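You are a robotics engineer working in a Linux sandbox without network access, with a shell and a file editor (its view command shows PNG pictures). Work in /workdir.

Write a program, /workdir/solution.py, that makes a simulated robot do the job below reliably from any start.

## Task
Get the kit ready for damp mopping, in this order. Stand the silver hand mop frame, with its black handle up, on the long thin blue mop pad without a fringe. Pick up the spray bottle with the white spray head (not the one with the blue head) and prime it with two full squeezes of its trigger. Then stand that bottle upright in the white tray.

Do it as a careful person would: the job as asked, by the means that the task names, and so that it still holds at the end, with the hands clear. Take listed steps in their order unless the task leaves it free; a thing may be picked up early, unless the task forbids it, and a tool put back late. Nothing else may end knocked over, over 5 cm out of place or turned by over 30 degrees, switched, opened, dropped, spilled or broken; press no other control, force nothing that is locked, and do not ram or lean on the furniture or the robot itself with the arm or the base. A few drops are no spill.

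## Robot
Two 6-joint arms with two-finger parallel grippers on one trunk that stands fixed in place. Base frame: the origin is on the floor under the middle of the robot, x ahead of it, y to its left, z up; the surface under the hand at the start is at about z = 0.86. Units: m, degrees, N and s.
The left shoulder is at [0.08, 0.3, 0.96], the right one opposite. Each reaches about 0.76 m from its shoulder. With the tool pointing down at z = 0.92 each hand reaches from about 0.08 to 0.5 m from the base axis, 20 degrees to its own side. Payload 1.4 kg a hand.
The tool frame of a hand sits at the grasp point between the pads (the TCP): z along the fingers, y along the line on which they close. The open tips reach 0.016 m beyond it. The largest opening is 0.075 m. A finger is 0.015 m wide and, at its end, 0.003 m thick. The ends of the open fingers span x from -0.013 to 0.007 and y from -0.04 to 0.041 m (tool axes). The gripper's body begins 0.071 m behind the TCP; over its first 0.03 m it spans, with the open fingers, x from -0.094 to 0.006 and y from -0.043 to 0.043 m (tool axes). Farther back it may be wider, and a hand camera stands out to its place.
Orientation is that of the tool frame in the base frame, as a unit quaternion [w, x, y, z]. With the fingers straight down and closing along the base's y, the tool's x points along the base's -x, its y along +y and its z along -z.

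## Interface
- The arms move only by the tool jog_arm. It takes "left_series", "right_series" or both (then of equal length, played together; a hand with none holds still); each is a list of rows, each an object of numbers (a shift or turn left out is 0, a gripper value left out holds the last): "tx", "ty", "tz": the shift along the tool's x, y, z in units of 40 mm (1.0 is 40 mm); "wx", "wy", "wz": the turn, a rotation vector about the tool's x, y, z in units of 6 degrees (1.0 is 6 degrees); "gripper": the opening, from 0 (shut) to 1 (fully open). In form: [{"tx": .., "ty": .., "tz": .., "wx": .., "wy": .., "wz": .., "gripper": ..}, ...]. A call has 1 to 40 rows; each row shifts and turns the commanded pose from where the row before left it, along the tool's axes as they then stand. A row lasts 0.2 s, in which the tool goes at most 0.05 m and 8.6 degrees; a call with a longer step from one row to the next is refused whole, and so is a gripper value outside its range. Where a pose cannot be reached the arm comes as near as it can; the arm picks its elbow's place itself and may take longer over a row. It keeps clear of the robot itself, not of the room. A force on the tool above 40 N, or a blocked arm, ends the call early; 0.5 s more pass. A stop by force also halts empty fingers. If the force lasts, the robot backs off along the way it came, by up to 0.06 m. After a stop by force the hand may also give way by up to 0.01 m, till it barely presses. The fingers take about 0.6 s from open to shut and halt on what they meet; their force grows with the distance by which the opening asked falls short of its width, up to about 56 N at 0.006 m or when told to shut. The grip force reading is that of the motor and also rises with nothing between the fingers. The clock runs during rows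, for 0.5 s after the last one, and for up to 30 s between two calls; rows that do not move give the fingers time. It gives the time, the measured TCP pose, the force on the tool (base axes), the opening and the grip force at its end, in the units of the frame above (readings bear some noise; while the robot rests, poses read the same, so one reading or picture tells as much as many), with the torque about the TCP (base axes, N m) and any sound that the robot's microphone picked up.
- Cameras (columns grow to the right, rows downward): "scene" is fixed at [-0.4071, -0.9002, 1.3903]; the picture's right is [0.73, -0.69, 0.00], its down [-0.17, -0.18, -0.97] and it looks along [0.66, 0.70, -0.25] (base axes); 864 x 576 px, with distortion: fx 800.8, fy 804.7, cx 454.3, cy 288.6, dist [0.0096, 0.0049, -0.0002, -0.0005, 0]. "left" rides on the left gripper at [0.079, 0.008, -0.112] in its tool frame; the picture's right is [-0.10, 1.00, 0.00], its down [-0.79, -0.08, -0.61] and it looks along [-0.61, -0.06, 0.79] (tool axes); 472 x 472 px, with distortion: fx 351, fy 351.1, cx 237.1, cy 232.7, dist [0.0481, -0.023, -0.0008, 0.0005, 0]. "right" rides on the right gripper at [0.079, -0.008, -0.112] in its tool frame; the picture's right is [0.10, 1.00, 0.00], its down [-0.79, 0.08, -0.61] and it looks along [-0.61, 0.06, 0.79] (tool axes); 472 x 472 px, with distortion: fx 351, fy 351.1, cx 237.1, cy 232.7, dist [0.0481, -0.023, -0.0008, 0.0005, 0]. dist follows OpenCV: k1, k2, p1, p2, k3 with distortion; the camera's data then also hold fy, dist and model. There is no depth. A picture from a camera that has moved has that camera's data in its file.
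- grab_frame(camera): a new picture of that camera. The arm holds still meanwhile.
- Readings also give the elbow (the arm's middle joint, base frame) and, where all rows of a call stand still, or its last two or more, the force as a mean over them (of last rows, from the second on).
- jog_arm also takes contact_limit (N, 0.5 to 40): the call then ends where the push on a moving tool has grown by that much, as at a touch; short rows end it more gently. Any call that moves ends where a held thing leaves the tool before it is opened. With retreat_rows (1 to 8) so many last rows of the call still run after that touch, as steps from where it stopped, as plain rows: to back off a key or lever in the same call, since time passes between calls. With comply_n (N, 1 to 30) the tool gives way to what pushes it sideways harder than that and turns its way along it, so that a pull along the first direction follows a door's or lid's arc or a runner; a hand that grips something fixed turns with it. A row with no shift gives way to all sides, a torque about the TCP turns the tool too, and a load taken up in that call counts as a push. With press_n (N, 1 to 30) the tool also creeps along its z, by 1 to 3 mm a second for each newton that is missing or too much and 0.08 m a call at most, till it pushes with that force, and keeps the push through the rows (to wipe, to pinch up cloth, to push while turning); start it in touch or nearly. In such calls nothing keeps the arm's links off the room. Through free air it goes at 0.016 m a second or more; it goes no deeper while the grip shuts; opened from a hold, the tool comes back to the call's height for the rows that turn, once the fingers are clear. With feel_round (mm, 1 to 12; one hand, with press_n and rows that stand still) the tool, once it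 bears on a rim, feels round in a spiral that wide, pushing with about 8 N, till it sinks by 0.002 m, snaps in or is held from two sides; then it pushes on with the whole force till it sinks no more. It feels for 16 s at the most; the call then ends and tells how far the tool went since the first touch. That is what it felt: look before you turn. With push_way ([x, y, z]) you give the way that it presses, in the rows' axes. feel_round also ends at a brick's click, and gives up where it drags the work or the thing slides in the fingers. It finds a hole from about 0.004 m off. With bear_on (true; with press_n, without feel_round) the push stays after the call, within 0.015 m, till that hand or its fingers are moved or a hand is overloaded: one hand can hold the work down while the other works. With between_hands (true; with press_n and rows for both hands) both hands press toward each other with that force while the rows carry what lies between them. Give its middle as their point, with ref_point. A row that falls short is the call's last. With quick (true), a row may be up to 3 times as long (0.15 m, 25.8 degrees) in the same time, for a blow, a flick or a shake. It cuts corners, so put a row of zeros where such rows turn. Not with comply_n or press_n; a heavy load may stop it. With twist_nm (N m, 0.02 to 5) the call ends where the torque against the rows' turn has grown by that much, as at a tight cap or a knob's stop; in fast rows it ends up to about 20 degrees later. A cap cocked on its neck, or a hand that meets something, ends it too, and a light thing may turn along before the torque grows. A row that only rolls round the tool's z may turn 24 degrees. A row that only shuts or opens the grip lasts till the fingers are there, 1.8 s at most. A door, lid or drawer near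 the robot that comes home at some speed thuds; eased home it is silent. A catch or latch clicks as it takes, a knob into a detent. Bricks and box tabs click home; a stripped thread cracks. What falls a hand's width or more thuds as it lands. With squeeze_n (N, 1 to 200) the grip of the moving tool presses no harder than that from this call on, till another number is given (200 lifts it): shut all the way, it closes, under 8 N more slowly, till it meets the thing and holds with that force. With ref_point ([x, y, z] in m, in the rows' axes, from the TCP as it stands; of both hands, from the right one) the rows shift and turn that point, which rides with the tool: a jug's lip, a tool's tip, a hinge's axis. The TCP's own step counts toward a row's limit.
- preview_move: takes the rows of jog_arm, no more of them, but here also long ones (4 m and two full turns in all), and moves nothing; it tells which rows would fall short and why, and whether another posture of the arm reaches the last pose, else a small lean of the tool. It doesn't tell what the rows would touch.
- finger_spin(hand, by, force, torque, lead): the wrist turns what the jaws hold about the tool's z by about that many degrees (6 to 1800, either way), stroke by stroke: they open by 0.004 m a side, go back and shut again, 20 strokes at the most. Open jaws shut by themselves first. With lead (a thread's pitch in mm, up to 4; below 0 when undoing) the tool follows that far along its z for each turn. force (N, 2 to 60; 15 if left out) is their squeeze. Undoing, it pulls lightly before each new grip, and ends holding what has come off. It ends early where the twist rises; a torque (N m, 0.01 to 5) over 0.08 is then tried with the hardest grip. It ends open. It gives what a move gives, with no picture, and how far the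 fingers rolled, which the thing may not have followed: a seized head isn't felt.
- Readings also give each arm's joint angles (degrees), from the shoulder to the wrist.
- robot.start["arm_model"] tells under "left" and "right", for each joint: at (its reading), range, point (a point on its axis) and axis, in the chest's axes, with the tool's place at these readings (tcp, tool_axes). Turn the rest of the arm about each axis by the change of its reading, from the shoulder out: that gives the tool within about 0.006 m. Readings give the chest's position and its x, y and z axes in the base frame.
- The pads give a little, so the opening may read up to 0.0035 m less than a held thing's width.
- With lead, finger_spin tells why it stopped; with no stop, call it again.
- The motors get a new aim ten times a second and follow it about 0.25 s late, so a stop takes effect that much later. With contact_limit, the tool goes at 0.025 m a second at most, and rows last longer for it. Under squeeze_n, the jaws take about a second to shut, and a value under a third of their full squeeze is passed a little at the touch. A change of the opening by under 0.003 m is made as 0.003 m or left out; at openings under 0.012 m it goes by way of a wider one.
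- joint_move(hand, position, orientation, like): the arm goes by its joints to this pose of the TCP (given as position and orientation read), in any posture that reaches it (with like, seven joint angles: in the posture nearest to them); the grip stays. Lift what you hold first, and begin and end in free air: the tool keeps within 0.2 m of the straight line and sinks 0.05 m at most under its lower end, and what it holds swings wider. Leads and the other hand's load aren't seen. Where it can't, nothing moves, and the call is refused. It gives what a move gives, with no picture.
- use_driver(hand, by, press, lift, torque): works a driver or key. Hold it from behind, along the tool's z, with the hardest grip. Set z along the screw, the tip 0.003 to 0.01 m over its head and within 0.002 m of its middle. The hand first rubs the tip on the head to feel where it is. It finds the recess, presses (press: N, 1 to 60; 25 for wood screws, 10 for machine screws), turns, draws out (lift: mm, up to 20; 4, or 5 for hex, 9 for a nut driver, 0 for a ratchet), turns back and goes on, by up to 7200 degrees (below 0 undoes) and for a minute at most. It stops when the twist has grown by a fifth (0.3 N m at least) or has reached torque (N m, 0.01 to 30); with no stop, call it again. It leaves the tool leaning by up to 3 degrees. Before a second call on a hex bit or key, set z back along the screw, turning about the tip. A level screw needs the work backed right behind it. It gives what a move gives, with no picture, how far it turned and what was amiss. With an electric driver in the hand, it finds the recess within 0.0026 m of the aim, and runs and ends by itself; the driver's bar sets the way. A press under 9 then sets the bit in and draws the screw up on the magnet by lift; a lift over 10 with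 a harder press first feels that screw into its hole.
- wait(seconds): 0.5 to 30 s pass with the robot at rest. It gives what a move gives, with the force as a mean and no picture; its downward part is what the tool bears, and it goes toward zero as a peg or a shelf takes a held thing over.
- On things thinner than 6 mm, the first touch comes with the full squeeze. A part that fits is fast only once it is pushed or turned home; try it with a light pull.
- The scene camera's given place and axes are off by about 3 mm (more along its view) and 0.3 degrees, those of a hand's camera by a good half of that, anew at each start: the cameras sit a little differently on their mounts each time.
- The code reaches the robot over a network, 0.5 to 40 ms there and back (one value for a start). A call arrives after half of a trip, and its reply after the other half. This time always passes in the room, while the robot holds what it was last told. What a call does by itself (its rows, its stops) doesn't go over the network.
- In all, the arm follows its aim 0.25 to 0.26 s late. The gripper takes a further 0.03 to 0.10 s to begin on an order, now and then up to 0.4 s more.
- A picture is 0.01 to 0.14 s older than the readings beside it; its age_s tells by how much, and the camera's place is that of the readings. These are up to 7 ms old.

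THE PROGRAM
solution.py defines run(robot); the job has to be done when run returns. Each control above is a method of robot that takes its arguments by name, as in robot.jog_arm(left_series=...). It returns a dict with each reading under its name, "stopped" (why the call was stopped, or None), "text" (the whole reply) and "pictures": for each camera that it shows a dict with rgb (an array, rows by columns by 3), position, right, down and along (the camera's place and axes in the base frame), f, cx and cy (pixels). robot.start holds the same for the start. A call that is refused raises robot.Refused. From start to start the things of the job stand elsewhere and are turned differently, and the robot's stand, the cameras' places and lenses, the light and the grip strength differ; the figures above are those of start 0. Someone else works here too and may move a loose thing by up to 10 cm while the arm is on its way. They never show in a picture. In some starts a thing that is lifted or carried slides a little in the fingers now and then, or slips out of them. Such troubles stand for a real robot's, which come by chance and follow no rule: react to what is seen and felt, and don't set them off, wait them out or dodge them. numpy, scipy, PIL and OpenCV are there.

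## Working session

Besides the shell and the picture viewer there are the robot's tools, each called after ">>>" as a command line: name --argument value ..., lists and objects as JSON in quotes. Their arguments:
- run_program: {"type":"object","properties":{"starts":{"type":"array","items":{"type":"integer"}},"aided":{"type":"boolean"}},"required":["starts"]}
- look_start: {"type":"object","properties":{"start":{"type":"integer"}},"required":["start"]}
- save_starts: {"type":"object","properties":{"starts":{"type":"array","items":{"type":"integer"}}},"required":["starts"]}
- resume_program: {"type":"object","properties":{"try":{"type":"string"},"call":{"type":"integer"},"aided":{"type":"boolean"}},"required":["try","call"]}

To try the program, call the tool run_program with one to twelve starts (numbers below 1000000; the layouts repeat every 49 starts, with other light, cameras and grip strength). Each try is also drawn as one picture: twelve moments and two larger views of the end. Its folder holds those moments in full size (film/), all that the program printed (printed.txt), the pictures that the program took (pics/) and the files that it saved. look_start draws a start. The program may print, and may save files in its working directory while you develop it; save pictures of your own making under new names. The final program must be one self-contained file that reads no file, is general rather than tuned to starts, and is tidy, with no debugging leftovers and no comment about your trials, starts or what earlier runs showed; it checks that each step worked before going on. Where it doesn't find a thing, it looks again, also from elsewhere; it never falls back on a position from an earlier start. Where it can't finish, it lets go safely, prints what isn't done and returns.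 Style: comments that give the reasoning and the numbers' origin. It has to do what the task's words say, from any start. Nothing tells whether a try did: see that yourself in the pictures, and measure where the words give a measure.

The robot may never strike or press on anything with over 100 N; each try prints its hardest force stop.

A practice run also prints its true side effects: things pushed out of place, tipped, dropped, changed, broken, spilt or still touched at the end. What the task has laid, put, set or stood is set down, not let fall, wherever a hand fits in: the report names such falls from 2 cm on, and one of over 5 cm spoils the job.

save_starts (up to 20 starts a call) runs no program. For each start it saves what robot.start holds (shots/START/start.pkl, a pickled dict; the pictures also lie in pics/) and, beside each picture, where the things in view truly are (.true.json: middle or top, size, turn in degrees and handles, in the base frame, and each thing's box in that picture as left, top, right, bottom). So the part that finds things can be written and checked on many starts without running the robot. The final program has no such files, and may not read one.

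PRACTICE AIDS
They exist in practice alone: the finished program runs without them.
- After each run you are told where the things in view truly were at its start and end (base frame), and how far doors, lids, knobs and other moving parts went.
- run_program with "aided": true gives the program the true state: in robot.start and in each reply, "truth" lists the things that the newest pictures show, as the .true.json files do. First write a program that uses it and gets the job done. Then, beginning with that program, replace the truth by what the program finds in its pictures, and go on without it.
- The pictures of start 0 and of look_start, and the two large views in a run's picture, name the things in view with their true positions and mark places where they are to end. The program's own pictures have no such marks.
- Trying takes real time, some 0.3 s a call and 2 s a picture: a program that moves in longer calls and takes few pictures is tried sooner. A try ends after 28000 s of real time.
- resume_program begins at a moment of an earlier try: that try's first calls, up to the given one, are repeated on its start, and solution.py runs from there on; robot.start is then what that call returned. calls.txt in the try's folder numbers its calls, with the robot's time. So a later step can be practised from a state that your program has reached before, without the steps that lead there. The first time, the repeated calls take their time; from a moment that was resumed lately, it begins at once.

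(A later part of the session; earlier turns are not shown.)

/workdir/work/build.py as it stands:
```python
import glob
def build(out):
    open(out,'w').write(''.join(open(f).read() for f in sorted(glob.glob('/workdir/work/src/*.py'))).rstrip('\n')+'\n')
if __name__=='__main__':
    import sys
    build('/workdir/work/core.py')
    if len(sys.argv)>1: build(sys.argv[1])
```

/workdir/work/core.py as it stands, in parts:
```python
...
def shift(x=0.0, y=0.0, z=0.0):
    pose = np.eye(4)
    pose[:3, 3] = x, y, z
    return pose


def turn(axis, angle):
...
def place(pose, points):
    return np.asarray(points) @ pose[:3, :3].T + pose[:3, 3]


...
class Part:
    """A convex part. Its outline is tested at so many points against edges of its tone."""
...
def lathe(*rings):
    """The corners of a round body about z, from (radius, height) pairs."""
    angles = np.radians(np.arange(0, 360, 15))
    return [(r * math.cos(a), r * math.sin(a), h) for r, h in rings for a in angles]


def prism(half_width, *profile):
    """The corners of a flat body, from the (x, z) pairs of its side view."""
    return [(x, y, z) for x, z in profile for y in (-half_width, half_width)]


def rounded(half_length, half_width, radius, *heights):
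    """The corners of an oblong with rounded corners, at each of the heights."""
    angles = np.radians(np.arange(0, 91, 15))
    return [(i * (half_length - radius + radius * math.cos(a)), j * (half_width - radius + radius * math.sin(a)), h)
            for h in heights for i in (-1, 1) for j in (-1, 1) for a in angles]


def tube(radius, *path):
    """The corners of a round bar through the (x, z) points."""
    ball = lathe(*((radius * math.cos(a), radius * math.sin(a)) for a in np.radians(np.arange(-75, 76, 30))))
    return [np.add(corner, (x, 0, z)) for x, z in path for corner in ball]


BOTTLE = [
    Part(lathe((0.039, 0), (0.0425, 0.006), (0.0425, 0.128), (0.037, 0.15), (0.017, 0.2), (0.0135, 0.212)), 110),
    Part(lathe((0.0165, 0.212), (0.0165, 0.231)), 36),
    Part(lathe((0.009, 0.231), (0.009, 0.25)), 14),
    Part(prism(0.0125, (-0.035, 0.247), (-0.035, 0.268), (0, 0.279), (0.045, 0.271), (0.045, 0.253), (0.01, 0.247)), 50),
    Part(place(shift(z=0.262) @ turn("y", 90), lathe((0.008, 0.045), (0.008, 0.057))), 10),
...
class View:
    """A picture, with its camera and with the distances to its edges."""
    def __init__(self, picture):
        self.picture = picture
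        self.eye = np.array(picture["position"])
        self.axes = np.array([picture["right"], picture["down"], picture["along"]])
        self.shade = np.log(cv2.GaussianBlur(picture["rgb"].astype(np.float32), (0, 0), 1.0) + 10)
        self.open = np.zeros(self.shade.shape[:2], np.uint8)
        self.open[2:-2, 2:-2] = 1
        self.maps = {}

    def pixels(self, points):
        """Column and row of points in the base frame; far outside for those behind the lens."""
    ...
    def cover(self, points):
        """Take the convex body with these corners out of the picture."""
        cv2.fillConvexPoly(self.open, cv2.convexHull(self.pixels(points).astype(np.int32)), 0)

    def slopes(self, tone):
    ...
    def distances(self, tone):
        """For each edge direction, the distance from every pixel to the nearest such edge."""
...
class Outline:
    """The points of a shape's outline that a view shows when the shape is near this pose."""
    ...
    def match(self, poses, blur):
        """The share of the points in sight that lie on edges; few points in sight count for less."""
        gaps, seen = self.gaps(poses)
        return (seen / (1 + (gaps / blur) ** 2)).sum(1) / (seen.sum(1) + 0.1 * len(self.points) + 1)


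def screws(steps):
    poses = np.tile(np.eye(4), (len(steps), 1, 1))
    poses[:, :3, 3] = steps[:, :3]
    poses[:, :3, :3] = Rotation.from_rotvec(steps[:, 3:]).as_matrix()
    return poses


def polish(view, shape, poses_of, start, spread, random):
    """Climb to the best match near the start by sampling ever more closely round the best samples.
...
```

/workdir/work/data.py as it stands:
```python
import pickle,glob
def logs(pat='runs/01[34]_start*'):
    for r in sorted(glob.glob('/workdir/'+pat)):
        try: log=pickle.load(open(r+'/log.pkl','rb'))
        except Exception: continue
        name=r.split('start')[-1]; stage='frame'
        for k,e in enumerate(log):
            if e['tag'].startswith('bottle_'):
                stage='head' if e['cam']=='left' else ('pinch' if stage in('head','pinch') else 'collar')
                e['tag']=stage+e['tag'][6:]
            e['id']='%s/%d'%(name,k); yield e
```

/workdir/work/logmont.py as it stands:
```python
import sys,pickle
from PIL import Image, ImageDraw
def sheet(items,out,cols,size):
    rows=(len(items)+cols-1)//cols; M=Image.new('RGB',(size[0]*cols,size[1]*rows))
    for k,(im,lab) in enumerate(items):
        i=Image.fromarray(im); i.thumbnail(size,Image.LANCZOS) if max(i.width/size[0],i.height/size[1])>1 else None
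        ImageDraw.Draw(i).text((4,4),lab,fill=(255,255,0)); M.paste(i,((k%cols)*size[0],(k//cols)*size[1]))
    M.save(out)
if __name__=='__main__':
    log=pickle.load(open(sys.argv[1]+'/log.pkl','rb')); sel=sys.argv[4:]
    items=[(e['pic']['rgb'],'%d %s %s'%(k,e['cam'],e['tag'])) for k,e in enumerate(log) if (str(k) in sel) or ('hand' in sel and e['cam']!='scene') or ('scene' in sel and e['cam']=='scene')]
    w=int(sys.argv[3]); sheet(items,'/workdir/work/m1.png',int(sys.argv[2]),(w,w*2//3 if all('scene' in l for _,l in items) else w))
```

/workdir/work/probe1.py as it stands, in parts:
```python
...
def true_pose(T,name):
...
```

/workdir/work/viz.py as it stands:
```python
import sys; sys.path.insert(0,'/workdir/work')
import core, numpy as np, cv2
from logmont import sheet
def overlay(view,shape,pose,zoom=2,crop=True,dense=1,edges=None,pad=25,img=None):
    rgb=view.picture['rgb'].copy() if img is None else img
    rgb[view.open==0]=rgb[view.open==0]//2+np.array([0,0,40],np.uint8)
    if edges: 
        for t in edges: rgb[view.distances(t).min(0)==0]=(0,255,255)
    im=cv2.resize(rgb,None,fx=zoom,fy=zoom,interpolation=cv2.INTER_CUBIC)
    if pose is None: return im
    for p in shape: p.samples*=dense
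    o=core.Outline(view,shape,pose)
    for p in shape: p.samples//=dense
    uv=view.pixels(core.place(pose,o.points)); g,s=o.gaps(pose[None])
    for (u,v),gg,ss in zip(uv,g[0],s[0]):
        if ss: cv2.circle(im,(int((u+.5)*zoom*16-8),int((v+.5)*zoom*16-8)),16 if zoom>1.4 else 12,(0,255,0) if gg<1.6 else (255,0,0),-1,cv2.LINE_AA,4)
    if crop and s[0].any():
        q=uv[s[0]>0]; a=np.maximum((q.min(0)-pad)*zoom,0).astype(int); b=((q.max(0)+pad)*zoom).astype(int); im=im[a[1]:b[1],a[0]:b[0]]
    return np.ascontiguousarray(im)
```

View /workdir/work/m1.png

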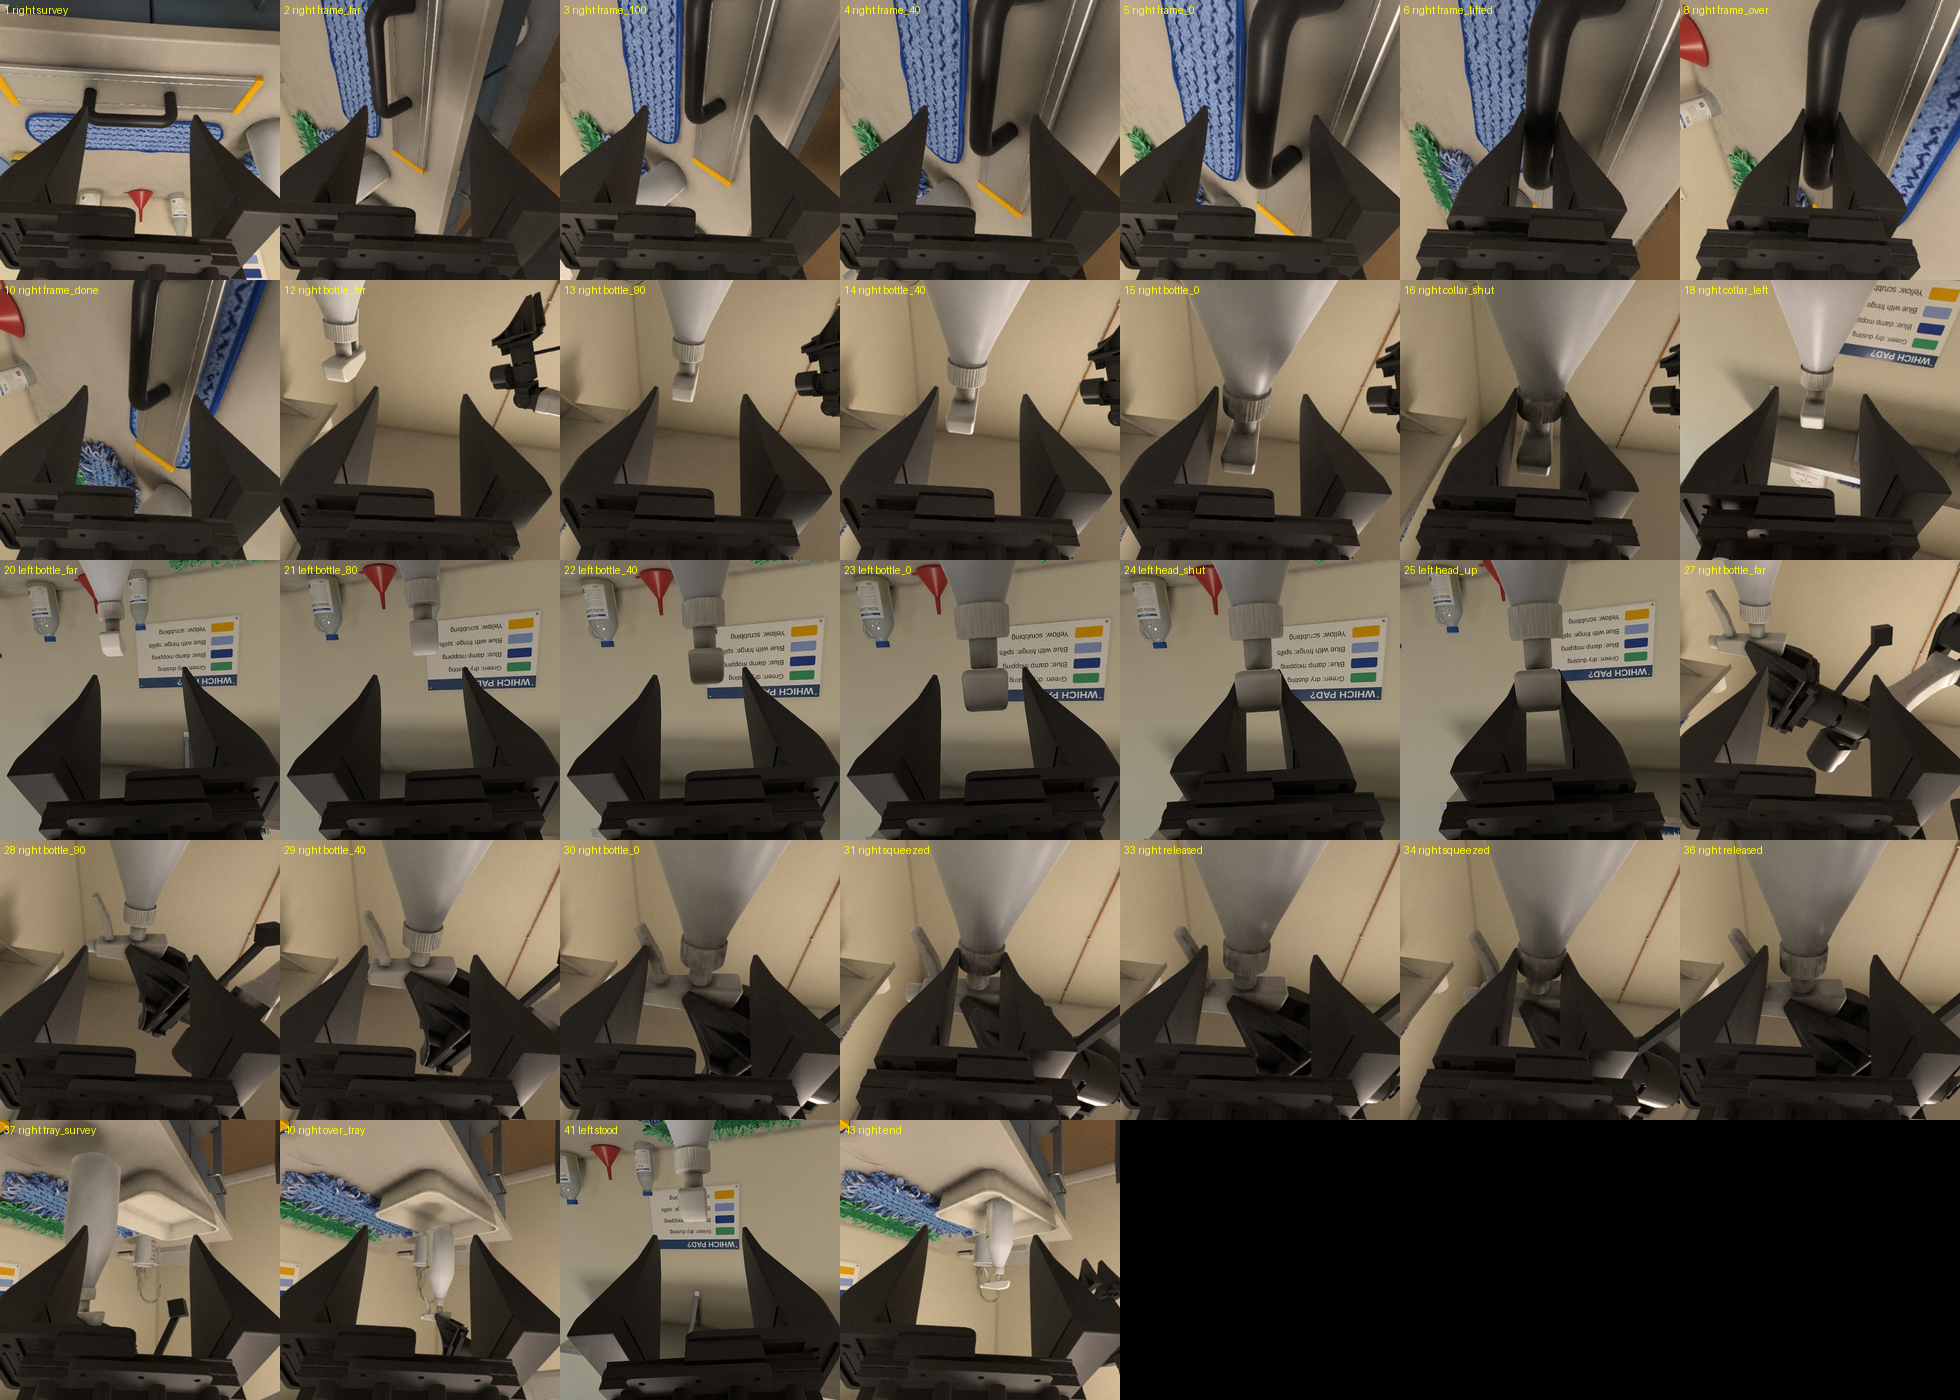

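```bash
cd /workdir; python3 work/build.py; cat > work/t1.py <<'E'
import sys; sys.path.insert(0,'/workdir/work')
from core import *
import data, viz, time
from probe1 import true_pose
from logmont import sheet
D={e['id']:e for e in data.logs()}
def posesof(view,G,pivot,st,sr,n=6):
    A=shift(*pivot); B=np.linalg.inv(A)@G
    return lambda u: A@screws(u*np.array([st]*3+[np.radians(sr)]*3))@B
rng=np.random.default_rng(0)
items=[]
for i in ['25/12','25/14','25/22','25/27','25/28','25/29','25/37','25/0']:
    e=D[i]; v=View(e['pic']); G=true_pose(e['T'],'bottle')
    piv=place(G,[0,0,.22]); 
    t=time.process_time()
    s,P,m=polish(v,BOTTLE,posesof(v,G,piv,.008 if e['cam']!='scene' else .005,3 if e['cam']!='scene' else .5),np.zeros(6),np.ones(6),rng)
    print(i,s,m.round(2),time.process_time()-t)
    im=viz.overlay(v,BOTTLE,P,zoom=3 if e['cam']!='scene' else 4,dense=3,pad=12)
    items.append((im,i))
sheet(items,'/workdir/work/m1.png',4,(480,620))
E
python3 work/t1.py
```

```text
25/12 0.5266250105928784 [ 1.98  1.46  0.01  0.02  0.2  -0.6 ] 0.15164644900000002
25/14 0.6422455057556375 [ 1.46  1.45  0.1  -1.17  0.17 -0.4 ] 0.2213211799999999
25/22 0.5504255558058075 [ 1.58  0.4  -0.14  0.55  0.82 -0.39] 0.21546010000000004
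25/27 0.5040000663443506 [ 1.75  0.5  -0.14  1.07 -0.3  -0.29] 0.22854936999999986
25/28 0.5146831475888578 [ 1.78  0.94 -0.13 -0.66  0.18 -1.67] 0.2257228200000001
25/29 0.48318253350012086 [ 1.55  0.68 -0.27 -0.77  0.24 -1.15] 0.22659225999999988
25/37 0.41966100190007233 [ 0.28 -0.74 -0.51 -0.4  -0.17 -0.2 ] 0.22707699999999997
25/0 0.5706166969661344 [ 0.35 -0.84 -0.04 -0.04 -1.37  0.5 ] 0.30351797000000014
```

View /workdir/work/m1.png

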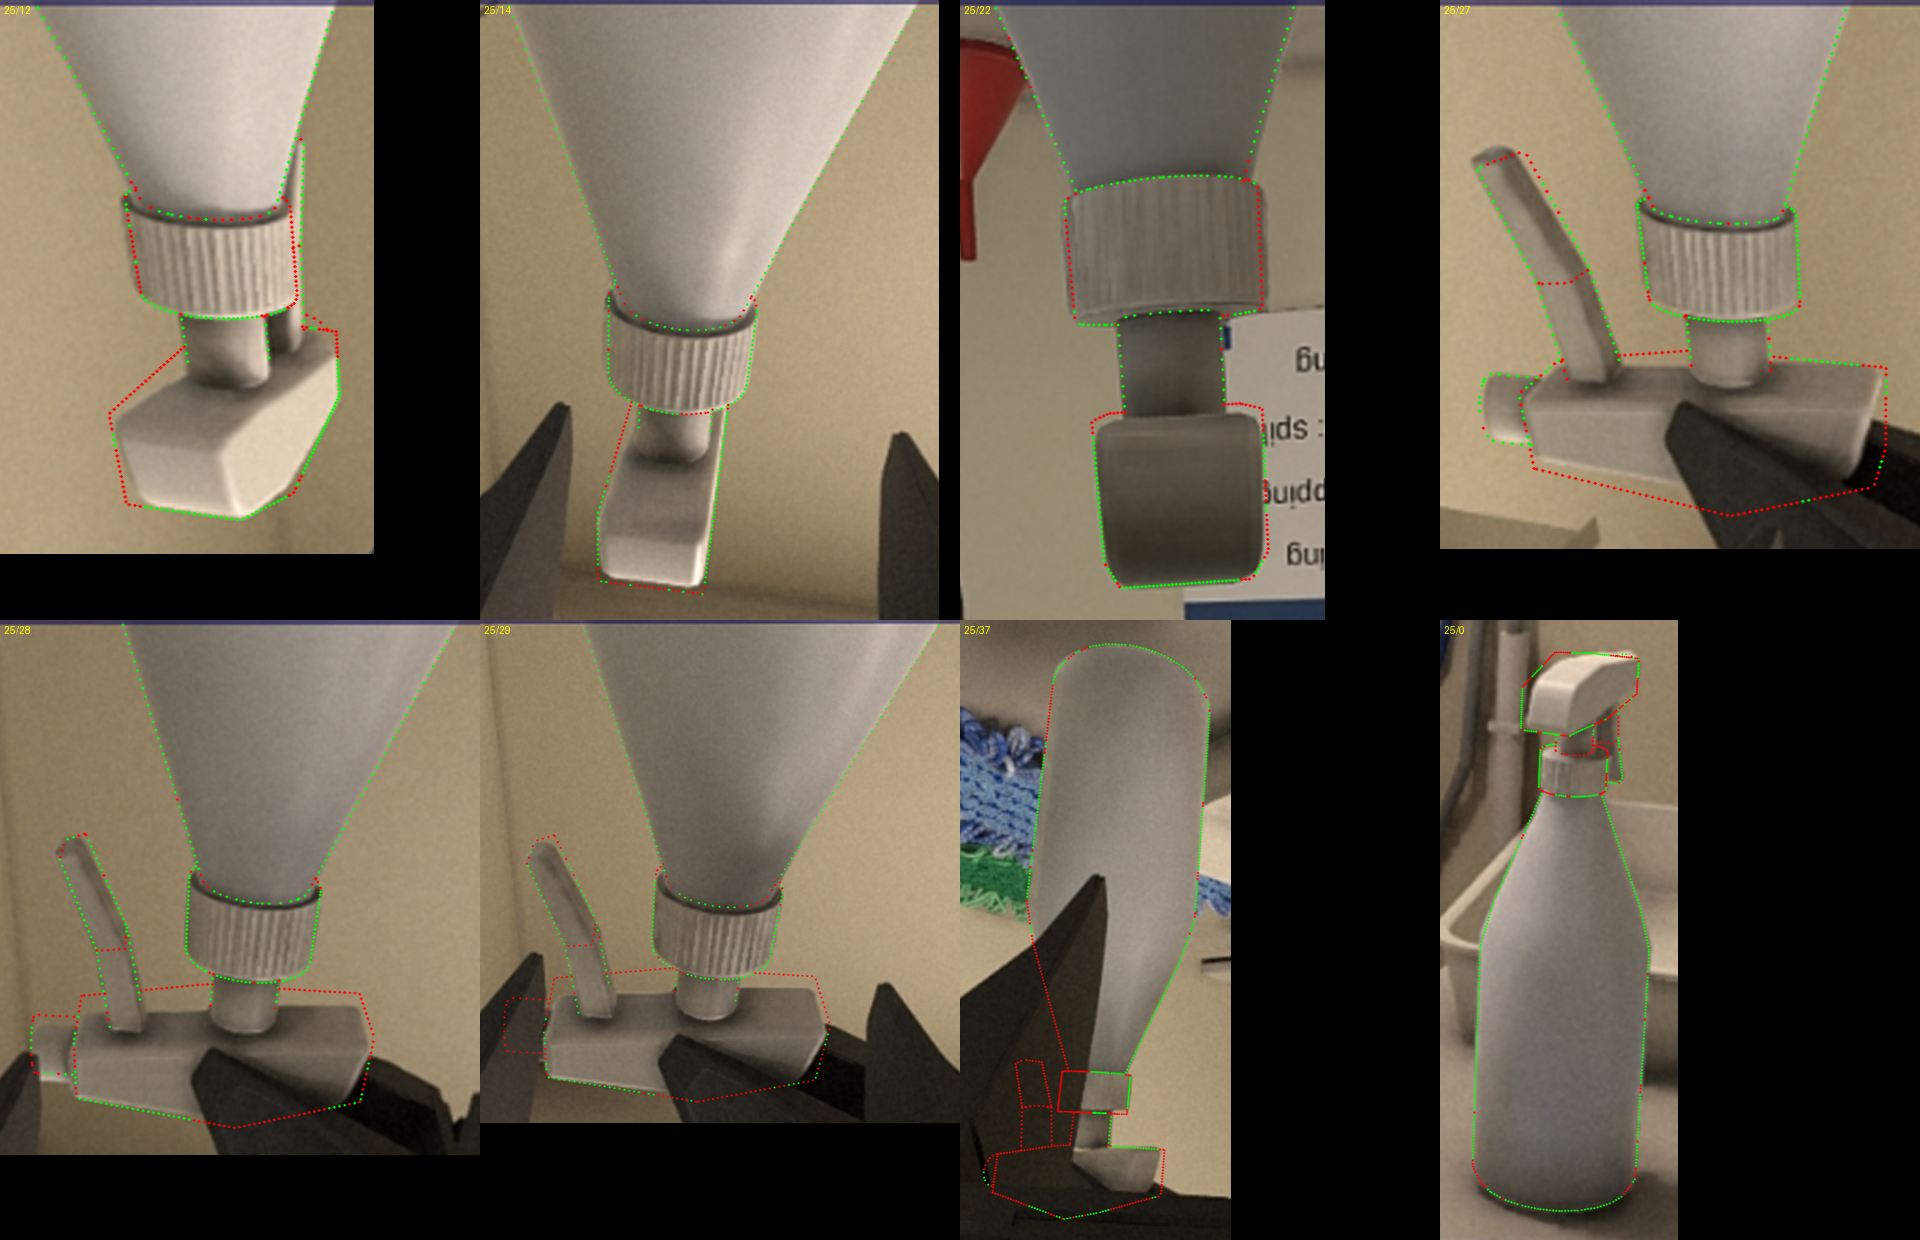

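```bash
cd /workdir; cat > work/t2.py <<'E'
import sys; sys.path.insert(0,'/workdir/work')
from core import *
import data, viz, time, collections
from logmont import sheet
G=collections.defaultdict(list)
for e in data.logs():
    if e['cam']=='scene': continue
    g=e['gap'][e['cam']=='right']
    key=(e['cam'],round(g/0.004)*0.004)
    G[key].append(e)
items=[]
print({k:len(v) for k,v in G.items()})
import pickle
out={}
for k,v in sorted(G.items()):
    if len(v)<6: continue
    m=np.mean([e['pic']['rgb'].max(2)<75 for e in v],0)
    out[k]=(m,v[0],np.mean([e['gap'][e['cam']=='right'] for e in v]))
    im=np.uint8(np.dstack([m*255]*3))
    for x in range(0,472,50): im[:,x]=(255,0,0); im[x]=(255,0,0)
    items.append((im,str(k)))
pickle.dump(out,open('/tmp/masks.pkl','wb'))
sheet(items,'/workdir/work/m1.png',4,(472,472))
E
python3 work/t2.py
```

```text
{('right', 0.076): 142, ('right', 0.02): 22, ('right', 0.06): 44, ('right', 0.032): 11, ('left', 0.06): 39, ('left', 0.024): 16, ('right', 0.028): 1, ('right', 0.036000000000000004): 3, ('right', 0.048): 10}
```

View /workdir/work/m1.png

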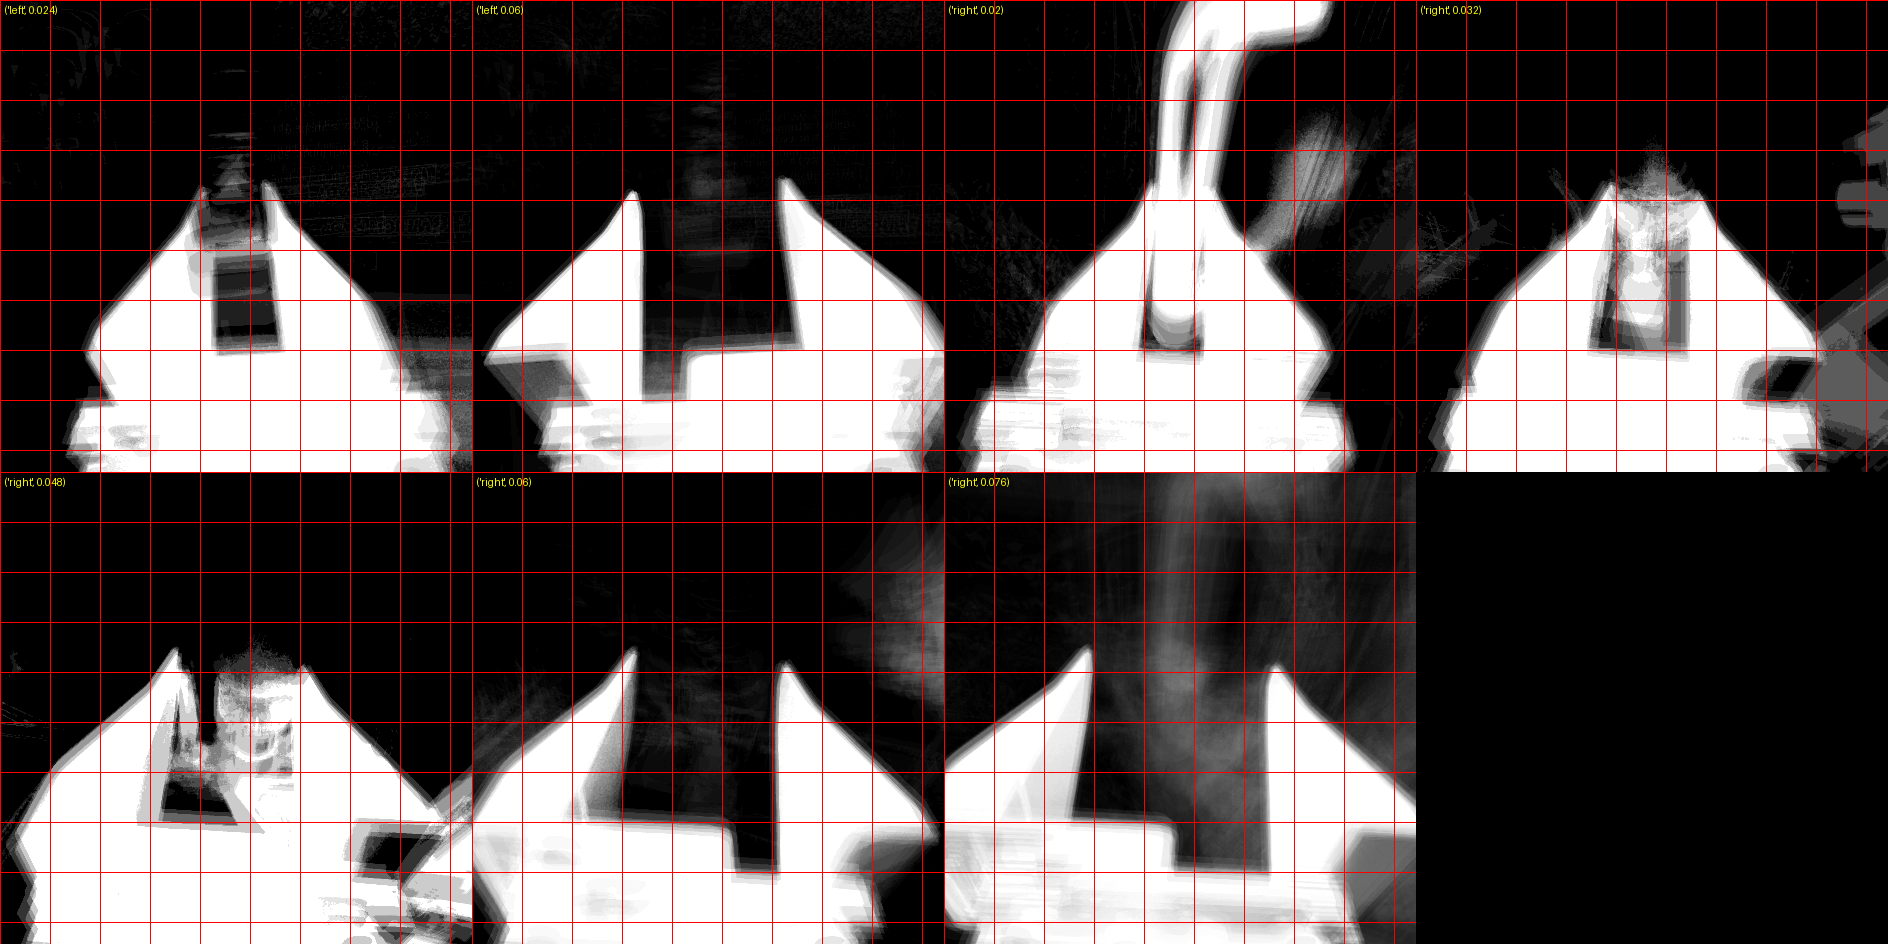

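```bash
cd /workdir; python3 - <<'E'
import re
s=open('work/src/30_vision.py').read()
s=s.replace('''        cv2.fillConvexPoly(self.open, cv2.convexHull(self.pixels(points).astype(np.int32)), 0)
''','''        hull = cv2.convexHull(self.pixels(points).astype(np.int32))
        cv2.fillConvexPoly(self.open, hull, 0)
        cv2.polylines(self.open, [hull], True, 0, 13)  # the camera's mount may be off by 6 pixels
''').replace("(0, 0), 1.0) + 10)","(0, 0), 1.0) + 20)")
open('work/src/30_vision.py','w').write(s)
s=open('work/src/20_shapes.py').read()
s=s.rstrip('\n')+'''


def gripper(gap):
    """The corners of each finger and of the gripper's body, in tool axes."""
    finger = [(x, y, 0.016) for x in (-0.008, 0.007) for y in (0, 0.003)] + [
        (x, y, -0.06) for x in (-0.07, 0.006) for y in (0, 0.03)]
    body = list(itertools.product((-0.094, 0.006), (-0.07, 0.07), (-0.06, -0.09)))
    return [np.add(finger, (0, gap / 2, 0)) * (1, side, 1) for side in (-1, 1)] + [body]


'''
open('work/src/20_shapes.py','w').write(s)
E
python3 work/build.py
cat >> work/viz.py <<'E'
def view_of(e):
    v=core.View(e['pic'])
    if e['cam']!='scene':
        for b in core.gripper(e['gap'][e['cam']=='right']): v.cover(core.place(e['R' if e['cam']=='right' else 'L'],b))
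    return v
E
cat > work/fitshape.py <<'E'
import sys; sys.path.insert(0,'/workdir/work')
from core import *
import data, viz, time, pickle
from probe1 import true_pose
from logmont import sheet
np.set_printoptions(precision=4,suppress=True,linewidth=170)
def posesof(G,pivot,st,sr):
    A=shift(*pivot); B=np.linalg.inv(A)@G
    return lambda u: A@screws(u*np.array([st]*3+[np.radians(sr)]*3))@B
def bottle(p):
    return [
    Part(lathe((p['r0'], 0), (p['r1'], 0.006), (p['r1'], p['h1']), (p['r2'], 0.15), (p['r3'], 0.2), (p['r4'], p['c0'])), 110),
    Part(lathe((p['rc'], p['c0']), (p['rc'], p['c1'])), 36),
    Part(lathe((p['rs'], p['c1']), (p['rs'], p['b1']+.001)), 14),
    Part(prism(p['w'], (p['x0'], p['b0']), (p['x1'], p['t0']), (p['x2'], p['t1']), (p['x4'], p['t3']), (p['x3'], p['t2']), (p['x3'], p['b1'])), 60),
    Part(place(shift(z=p['nz']) @ turn("y", 90), lathe((p['nr'], p['x3']), (p['nr'], p['nx']))), 10),
    Part(prism(p['tw'], (p['ta']-p['tt'], 0.254), (p['ta']+p['tt'], 0.254), (p['tb']+p['tt'], p['tz']), (p['tb']-p['tt'], p['tz']-.001)), 12),
    Part(prism(p['tw'], (p['tb']+p['tt'], p['tz']+.001), (p['tb']-p['tt'], p['tz']), (p['tc']-p['tu'], p['tv']-.001), (p['tc']+p['tu'], p['tv']+.001)), 16)]
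PB=dict(r0=.039,r1=.0425,h1=.128,r2=.037,r3=.017,r4=.0135,rc=.0165,c0=.212,c1=.231,rs=.009,w=.0115,x0=-.034,b0=.249,x1=-.032,t0=.269,x2=-.01,t1=.277,x4=.01,t3=.277,x3=.045,t2=.271,b1=.252,nz=.262,nr=.008,nx=.057,tw=.0065,ta=.032,tt=.0035,tb=.0355,tz=.23,tc=.0445,tu=.0028,tv=.207)
def frame(p):
    return [
    Part(prism(p['w'], (-p['l0'], 0), (-p['l0'], p['h']), (p['l0'], p['h']), (p['l0'], 0)), 40),
    Part(tube(p['r'], (-p['a'], p['z']), (p['a'], p['z'])), 50, "dark"),
] + [part for end in (-1, 1) for part in (
    Part(prism(p['w1'], *((end * x, z) for x in (p['l0'], p['l1']) for z in (p['h0'], p['h1']))), 30, "yellow"),
    Part(tube(p['r'], (end * p['a'], p['z']), (end * p['b'], p['z1'])), 12, "dark"),
    Part(place(shift(end * p['b']), lathe((p['r1'], p['h']), (p['r1'], p['z1']))), 24, "dark"))]
PF=dict(w=.042,l0=.208,h=.01,r=.011,a=.05,z=.074,w1=.044,l1=.22,h0=0.,h1=.012,b=.065,z1=.06,r1=.011)
def pad(p): return [Part(rounded(p['l'],p['w'],p['r'],p['h0'],p['h1']),160,'blue')]
PP=dict(l=.215,w=.068,r=.05,h0=.001,h1=.008)
def tray(p): return [
    Part(rounded(p['l'], p['w'], p['r'], p['h0'], p['h']), 100),
    Part(rounded(p['l']-p['t'], p['w']-p['t'], p['r']-p['t'], p['h']+.0005, p['h']+.0007), 60),
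    Part(rounded(p['l']-p['t1'], p['w']-p['t1'], p['r']-p['t1'], p['h0']) + rounded(p['l']-p['t2'], p['w']-p['t2'], p['r2'], 0), 60)]
PT=dict(l=.18,w=.115,r=.03,h0=.066,h=.07,t=.008,t1=.008,t2=.02,r2=.024)
def tp(e,name):
    G=true_pose(e['T'],name)
    return G@turn('z',90) if name=='tray' else G
if __name__=='__main__':
    name=sys.argv[1]
    mk,P,tags,piv={'bottle':(bottle,PB,['parked','turn_done','collar_far','collar_40','head_far','head_40','pinch_far','pinch_90','pinch_40','turned','head_up'],(0,0,.22)),
      'frame':(frame,PF,['survey','frame_far','frame_40','frame_0','frame_done'],(0,0,.07)),
      'pad':(pad,PP,['parked','survey','frame_far'],(0,0,0)),'tray':(tray,PT,['parked','tray_survey','primed','frame_done'],(0,0,.05))}[name]
    E=[e for e in data.logs() if e['tag'] in tags]
    E=E[::max(1,len(E)//45)]
    rng=np.random.default_rng(0)
    V=[]
    for e in E:
        v=viz.view_of(e)
        for t in {p.tone for p in mk(P)}: v.maps[t]=np.minimum(v.distances(t),60).astype(np.float16)
        del v.shade; V.append(v)
    U=[np.zeros(6)]*len(E)
    F=[posesof(tp(e,name),place(tp(e,name),piv),*((.004,.3) if e['cam']=='scene' else (.009,2.5))) for e in E]
    for it in range(5):
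        S=mk(P); R=[polish(v,S,f,u,np.ones(6)*(1 if it<2 else .3),rng) for v,f,u in zip(V,F,U)]
        U=[r[2] for r in R]; sc=np.array([r[0] for r in R]); print(it,sc.mean(),np.sort(sc)[:5],flush=True)
        good=[(v,r[1]) for v,r in zip(V,R) if r[0]>.6*np.median(sc)]
        def ev(P):
            S=mk(P); return np.mean([Outline(v,S,G).match(G[None],2 if it<2 else 1.3)[0] for v,G in good])
        cur=ev(P)
        for k in P:
            for st in ((.002,.001) if it<2 else (.001,.0004)):
                for sg in(1,-1):
                    moved=False
                    for _ in range(6):
                        Q=dict(P); Q[k]+=sg*st; n=ev(Q)
                        if n>cur+2e-4: P,cur,moved=Q,n,True
                        else: break
                    if moved: break
        print({k:round(v,4) for k,v in P.items()},cur,flush=True)
    S=mk(P)
    print('scene mean u',np.mean([u for u,e in zip(U,E) if e['cam']=='scene'],0))
    idx=np.linspace(0,len(E)-1,12).astype(int)
    sheet([(viz.overlay(V[i],S,R[i][1],zoom=2.5,dense=2,pad=12),E[i]['id']+' %.2f'%sc[i]) for i in idx],'/workdir/work/fit_%s.png'%name,*((6,(330,500)) if name=='bottle' else (4,(490,400))))
E
(python3 work/fitshape.py bottle > /tmp/fb.txt 2>&1 &) ; for n in frame pad tray; do python3 work/fitshape.py $n 2>&1 | tail -5; done; sleep 60; tail -5 /tmp/fb.txt
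```

```text
3 0.558112861726194 [0.4501 0.4511 0.4568 0.4593 0.4615]
{'w': 0.042, 'l0': 0.208, 'h': 0.012, 'r': 0.011, 'a': 0.05, 'z': 0.074, 'w1': 0.044, 'l1': 0.22, 'h0': 0.002, 'h1': 0.012, 'b': 0.065, 'z1': 0.06, 'r1': 0.011} 0.5334640331990285
4 0.5582032023079699 [0.4192 0.4485 0.4573 0.4602 0.4608]
{'w': 0.042, 'l0': 0.208, 'h': 0.012, 'r': 0.011, 'a': 0.05, 'z': 0.074, 'w1': 0.044, 'l1': 0.22, 'h0': 0.002, 'h1': 0.012, 'b': 0.065, 'z1': 0.06, 'r1': 0.011} 0.5334146485726448
scene mean u [-0.0426  0.0126 -0.0208  0.3919  0.5022 -0.5447]
3 0.5709046684519276 [0.3597 0.3926 0.4032 0.4588 0.4614]
{'l': 0.215, 'w': 0.068, 'r': 0.05, 'h0': 0.001, 'h1': 0.008} 0.5432234964977148
4 0.569298475279628 [0.3607 0.3945 0.3996 0.4387 0.4476]
{'l': 0.215, 'w': 0.068, 'r': 0.05, 'h0': 0.001, 'h1': 0.008} 0.5413929106572264
scene mean u [ 1.2361  0.256   1.5654 -0.4485  0.8193 -0.2164]
3 0.4686738019178963 [0. 0. 0. 0. 0.]
{'l': 0.18, 'w': 0.115, 'r': 0.03, 'h0': 0.066, 'h': 0.07, 't': -0.003, 't1': 0.008, 't2': 0.016, 'r2': 0.024} 0.5597221551376936
4 0.4684869540354554 [0. 0. 0. 0. 0.]
{'l': 0.18, 'w': 0.115, 'r': 0.03, 'h0': 0.066, 'h': 0.07, 't': -0.003, 't1': 0.008, 't2': 0.016, 'r2': 0.024} 0.5592295517155799
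scene mean u [ 0.5274  0.1514 -0.0875  0.0536 -0.2177 -0.0775]
3 0.5903410508939957 [0.2503 0.5042 0.5315 0.5361 0.5367]
{'r0': 0.039, 'r1': 0.0425, 'h1': 0.128, 'r2': 0.037, 'r3': 0.017, 'r4': 0.0135, 'rc': 0.0165, 'c0': 0.212, 'c1': 0.231, 'rs': 0.009, 'w': 0.0115, 'x0': -0.034, 'b0': 0.249, 'x1': -0.031, 't0': 0.269, 'x2': -0.01, 't1': 0.277, 'x4': 0.01, 't3': 0.276, 'x3': 0.045, 't2': 0.271, 'b1': 0.257, 'nz': 0.264, 'nr': 0.008, 'nx': 0.057, 'tw': 0.0065, 'ta': 0.032, 'tt': 0.0035, 'tb': 0.0355, 'tz': 0.23, 'tc': 0.0455, 'tu': 0.0018, 'tv': 0.208} 0.5686495764201727
4 0.5918284514469611 [0.2542 0.5175 0.5309 0.5366 0.5367]
{'r0': 0.039, 'r1': 0.0425, 'h1': 0.128, 'r2': 0.037, 'r3': 0.017, 'r4': 0.0135, 'rc': 0.0165, 'c0': 0.212, 'c1': 0.231, 'rs': 0.009, 'w': 0.0115, 'x0': -0.034, 'b0': 0.249, 'x1': -0.031, 't0': 0.269, 'x2': -0.01, 't1': 0.277, 'x4': 0.01, 't3': 0.276, 'x3': 0.045, 't2': 0.271, 'b1': 0.257, 'nz': 0.264, 'nr': 0.008, 'nx': 0.057, 'tw': 0.0065, 'ta': 0.032, 'tt': 0.0035, 'tb': 0.0355, 'tz': 0.23, 'tc': 0.0455, 'tu': 0.0018, 'tv': 0.208} 0.5698302326395559
scene mean u [ 0.0319 -0.0941  0.8424 -0.0543 -0.2218  0.0079]
```

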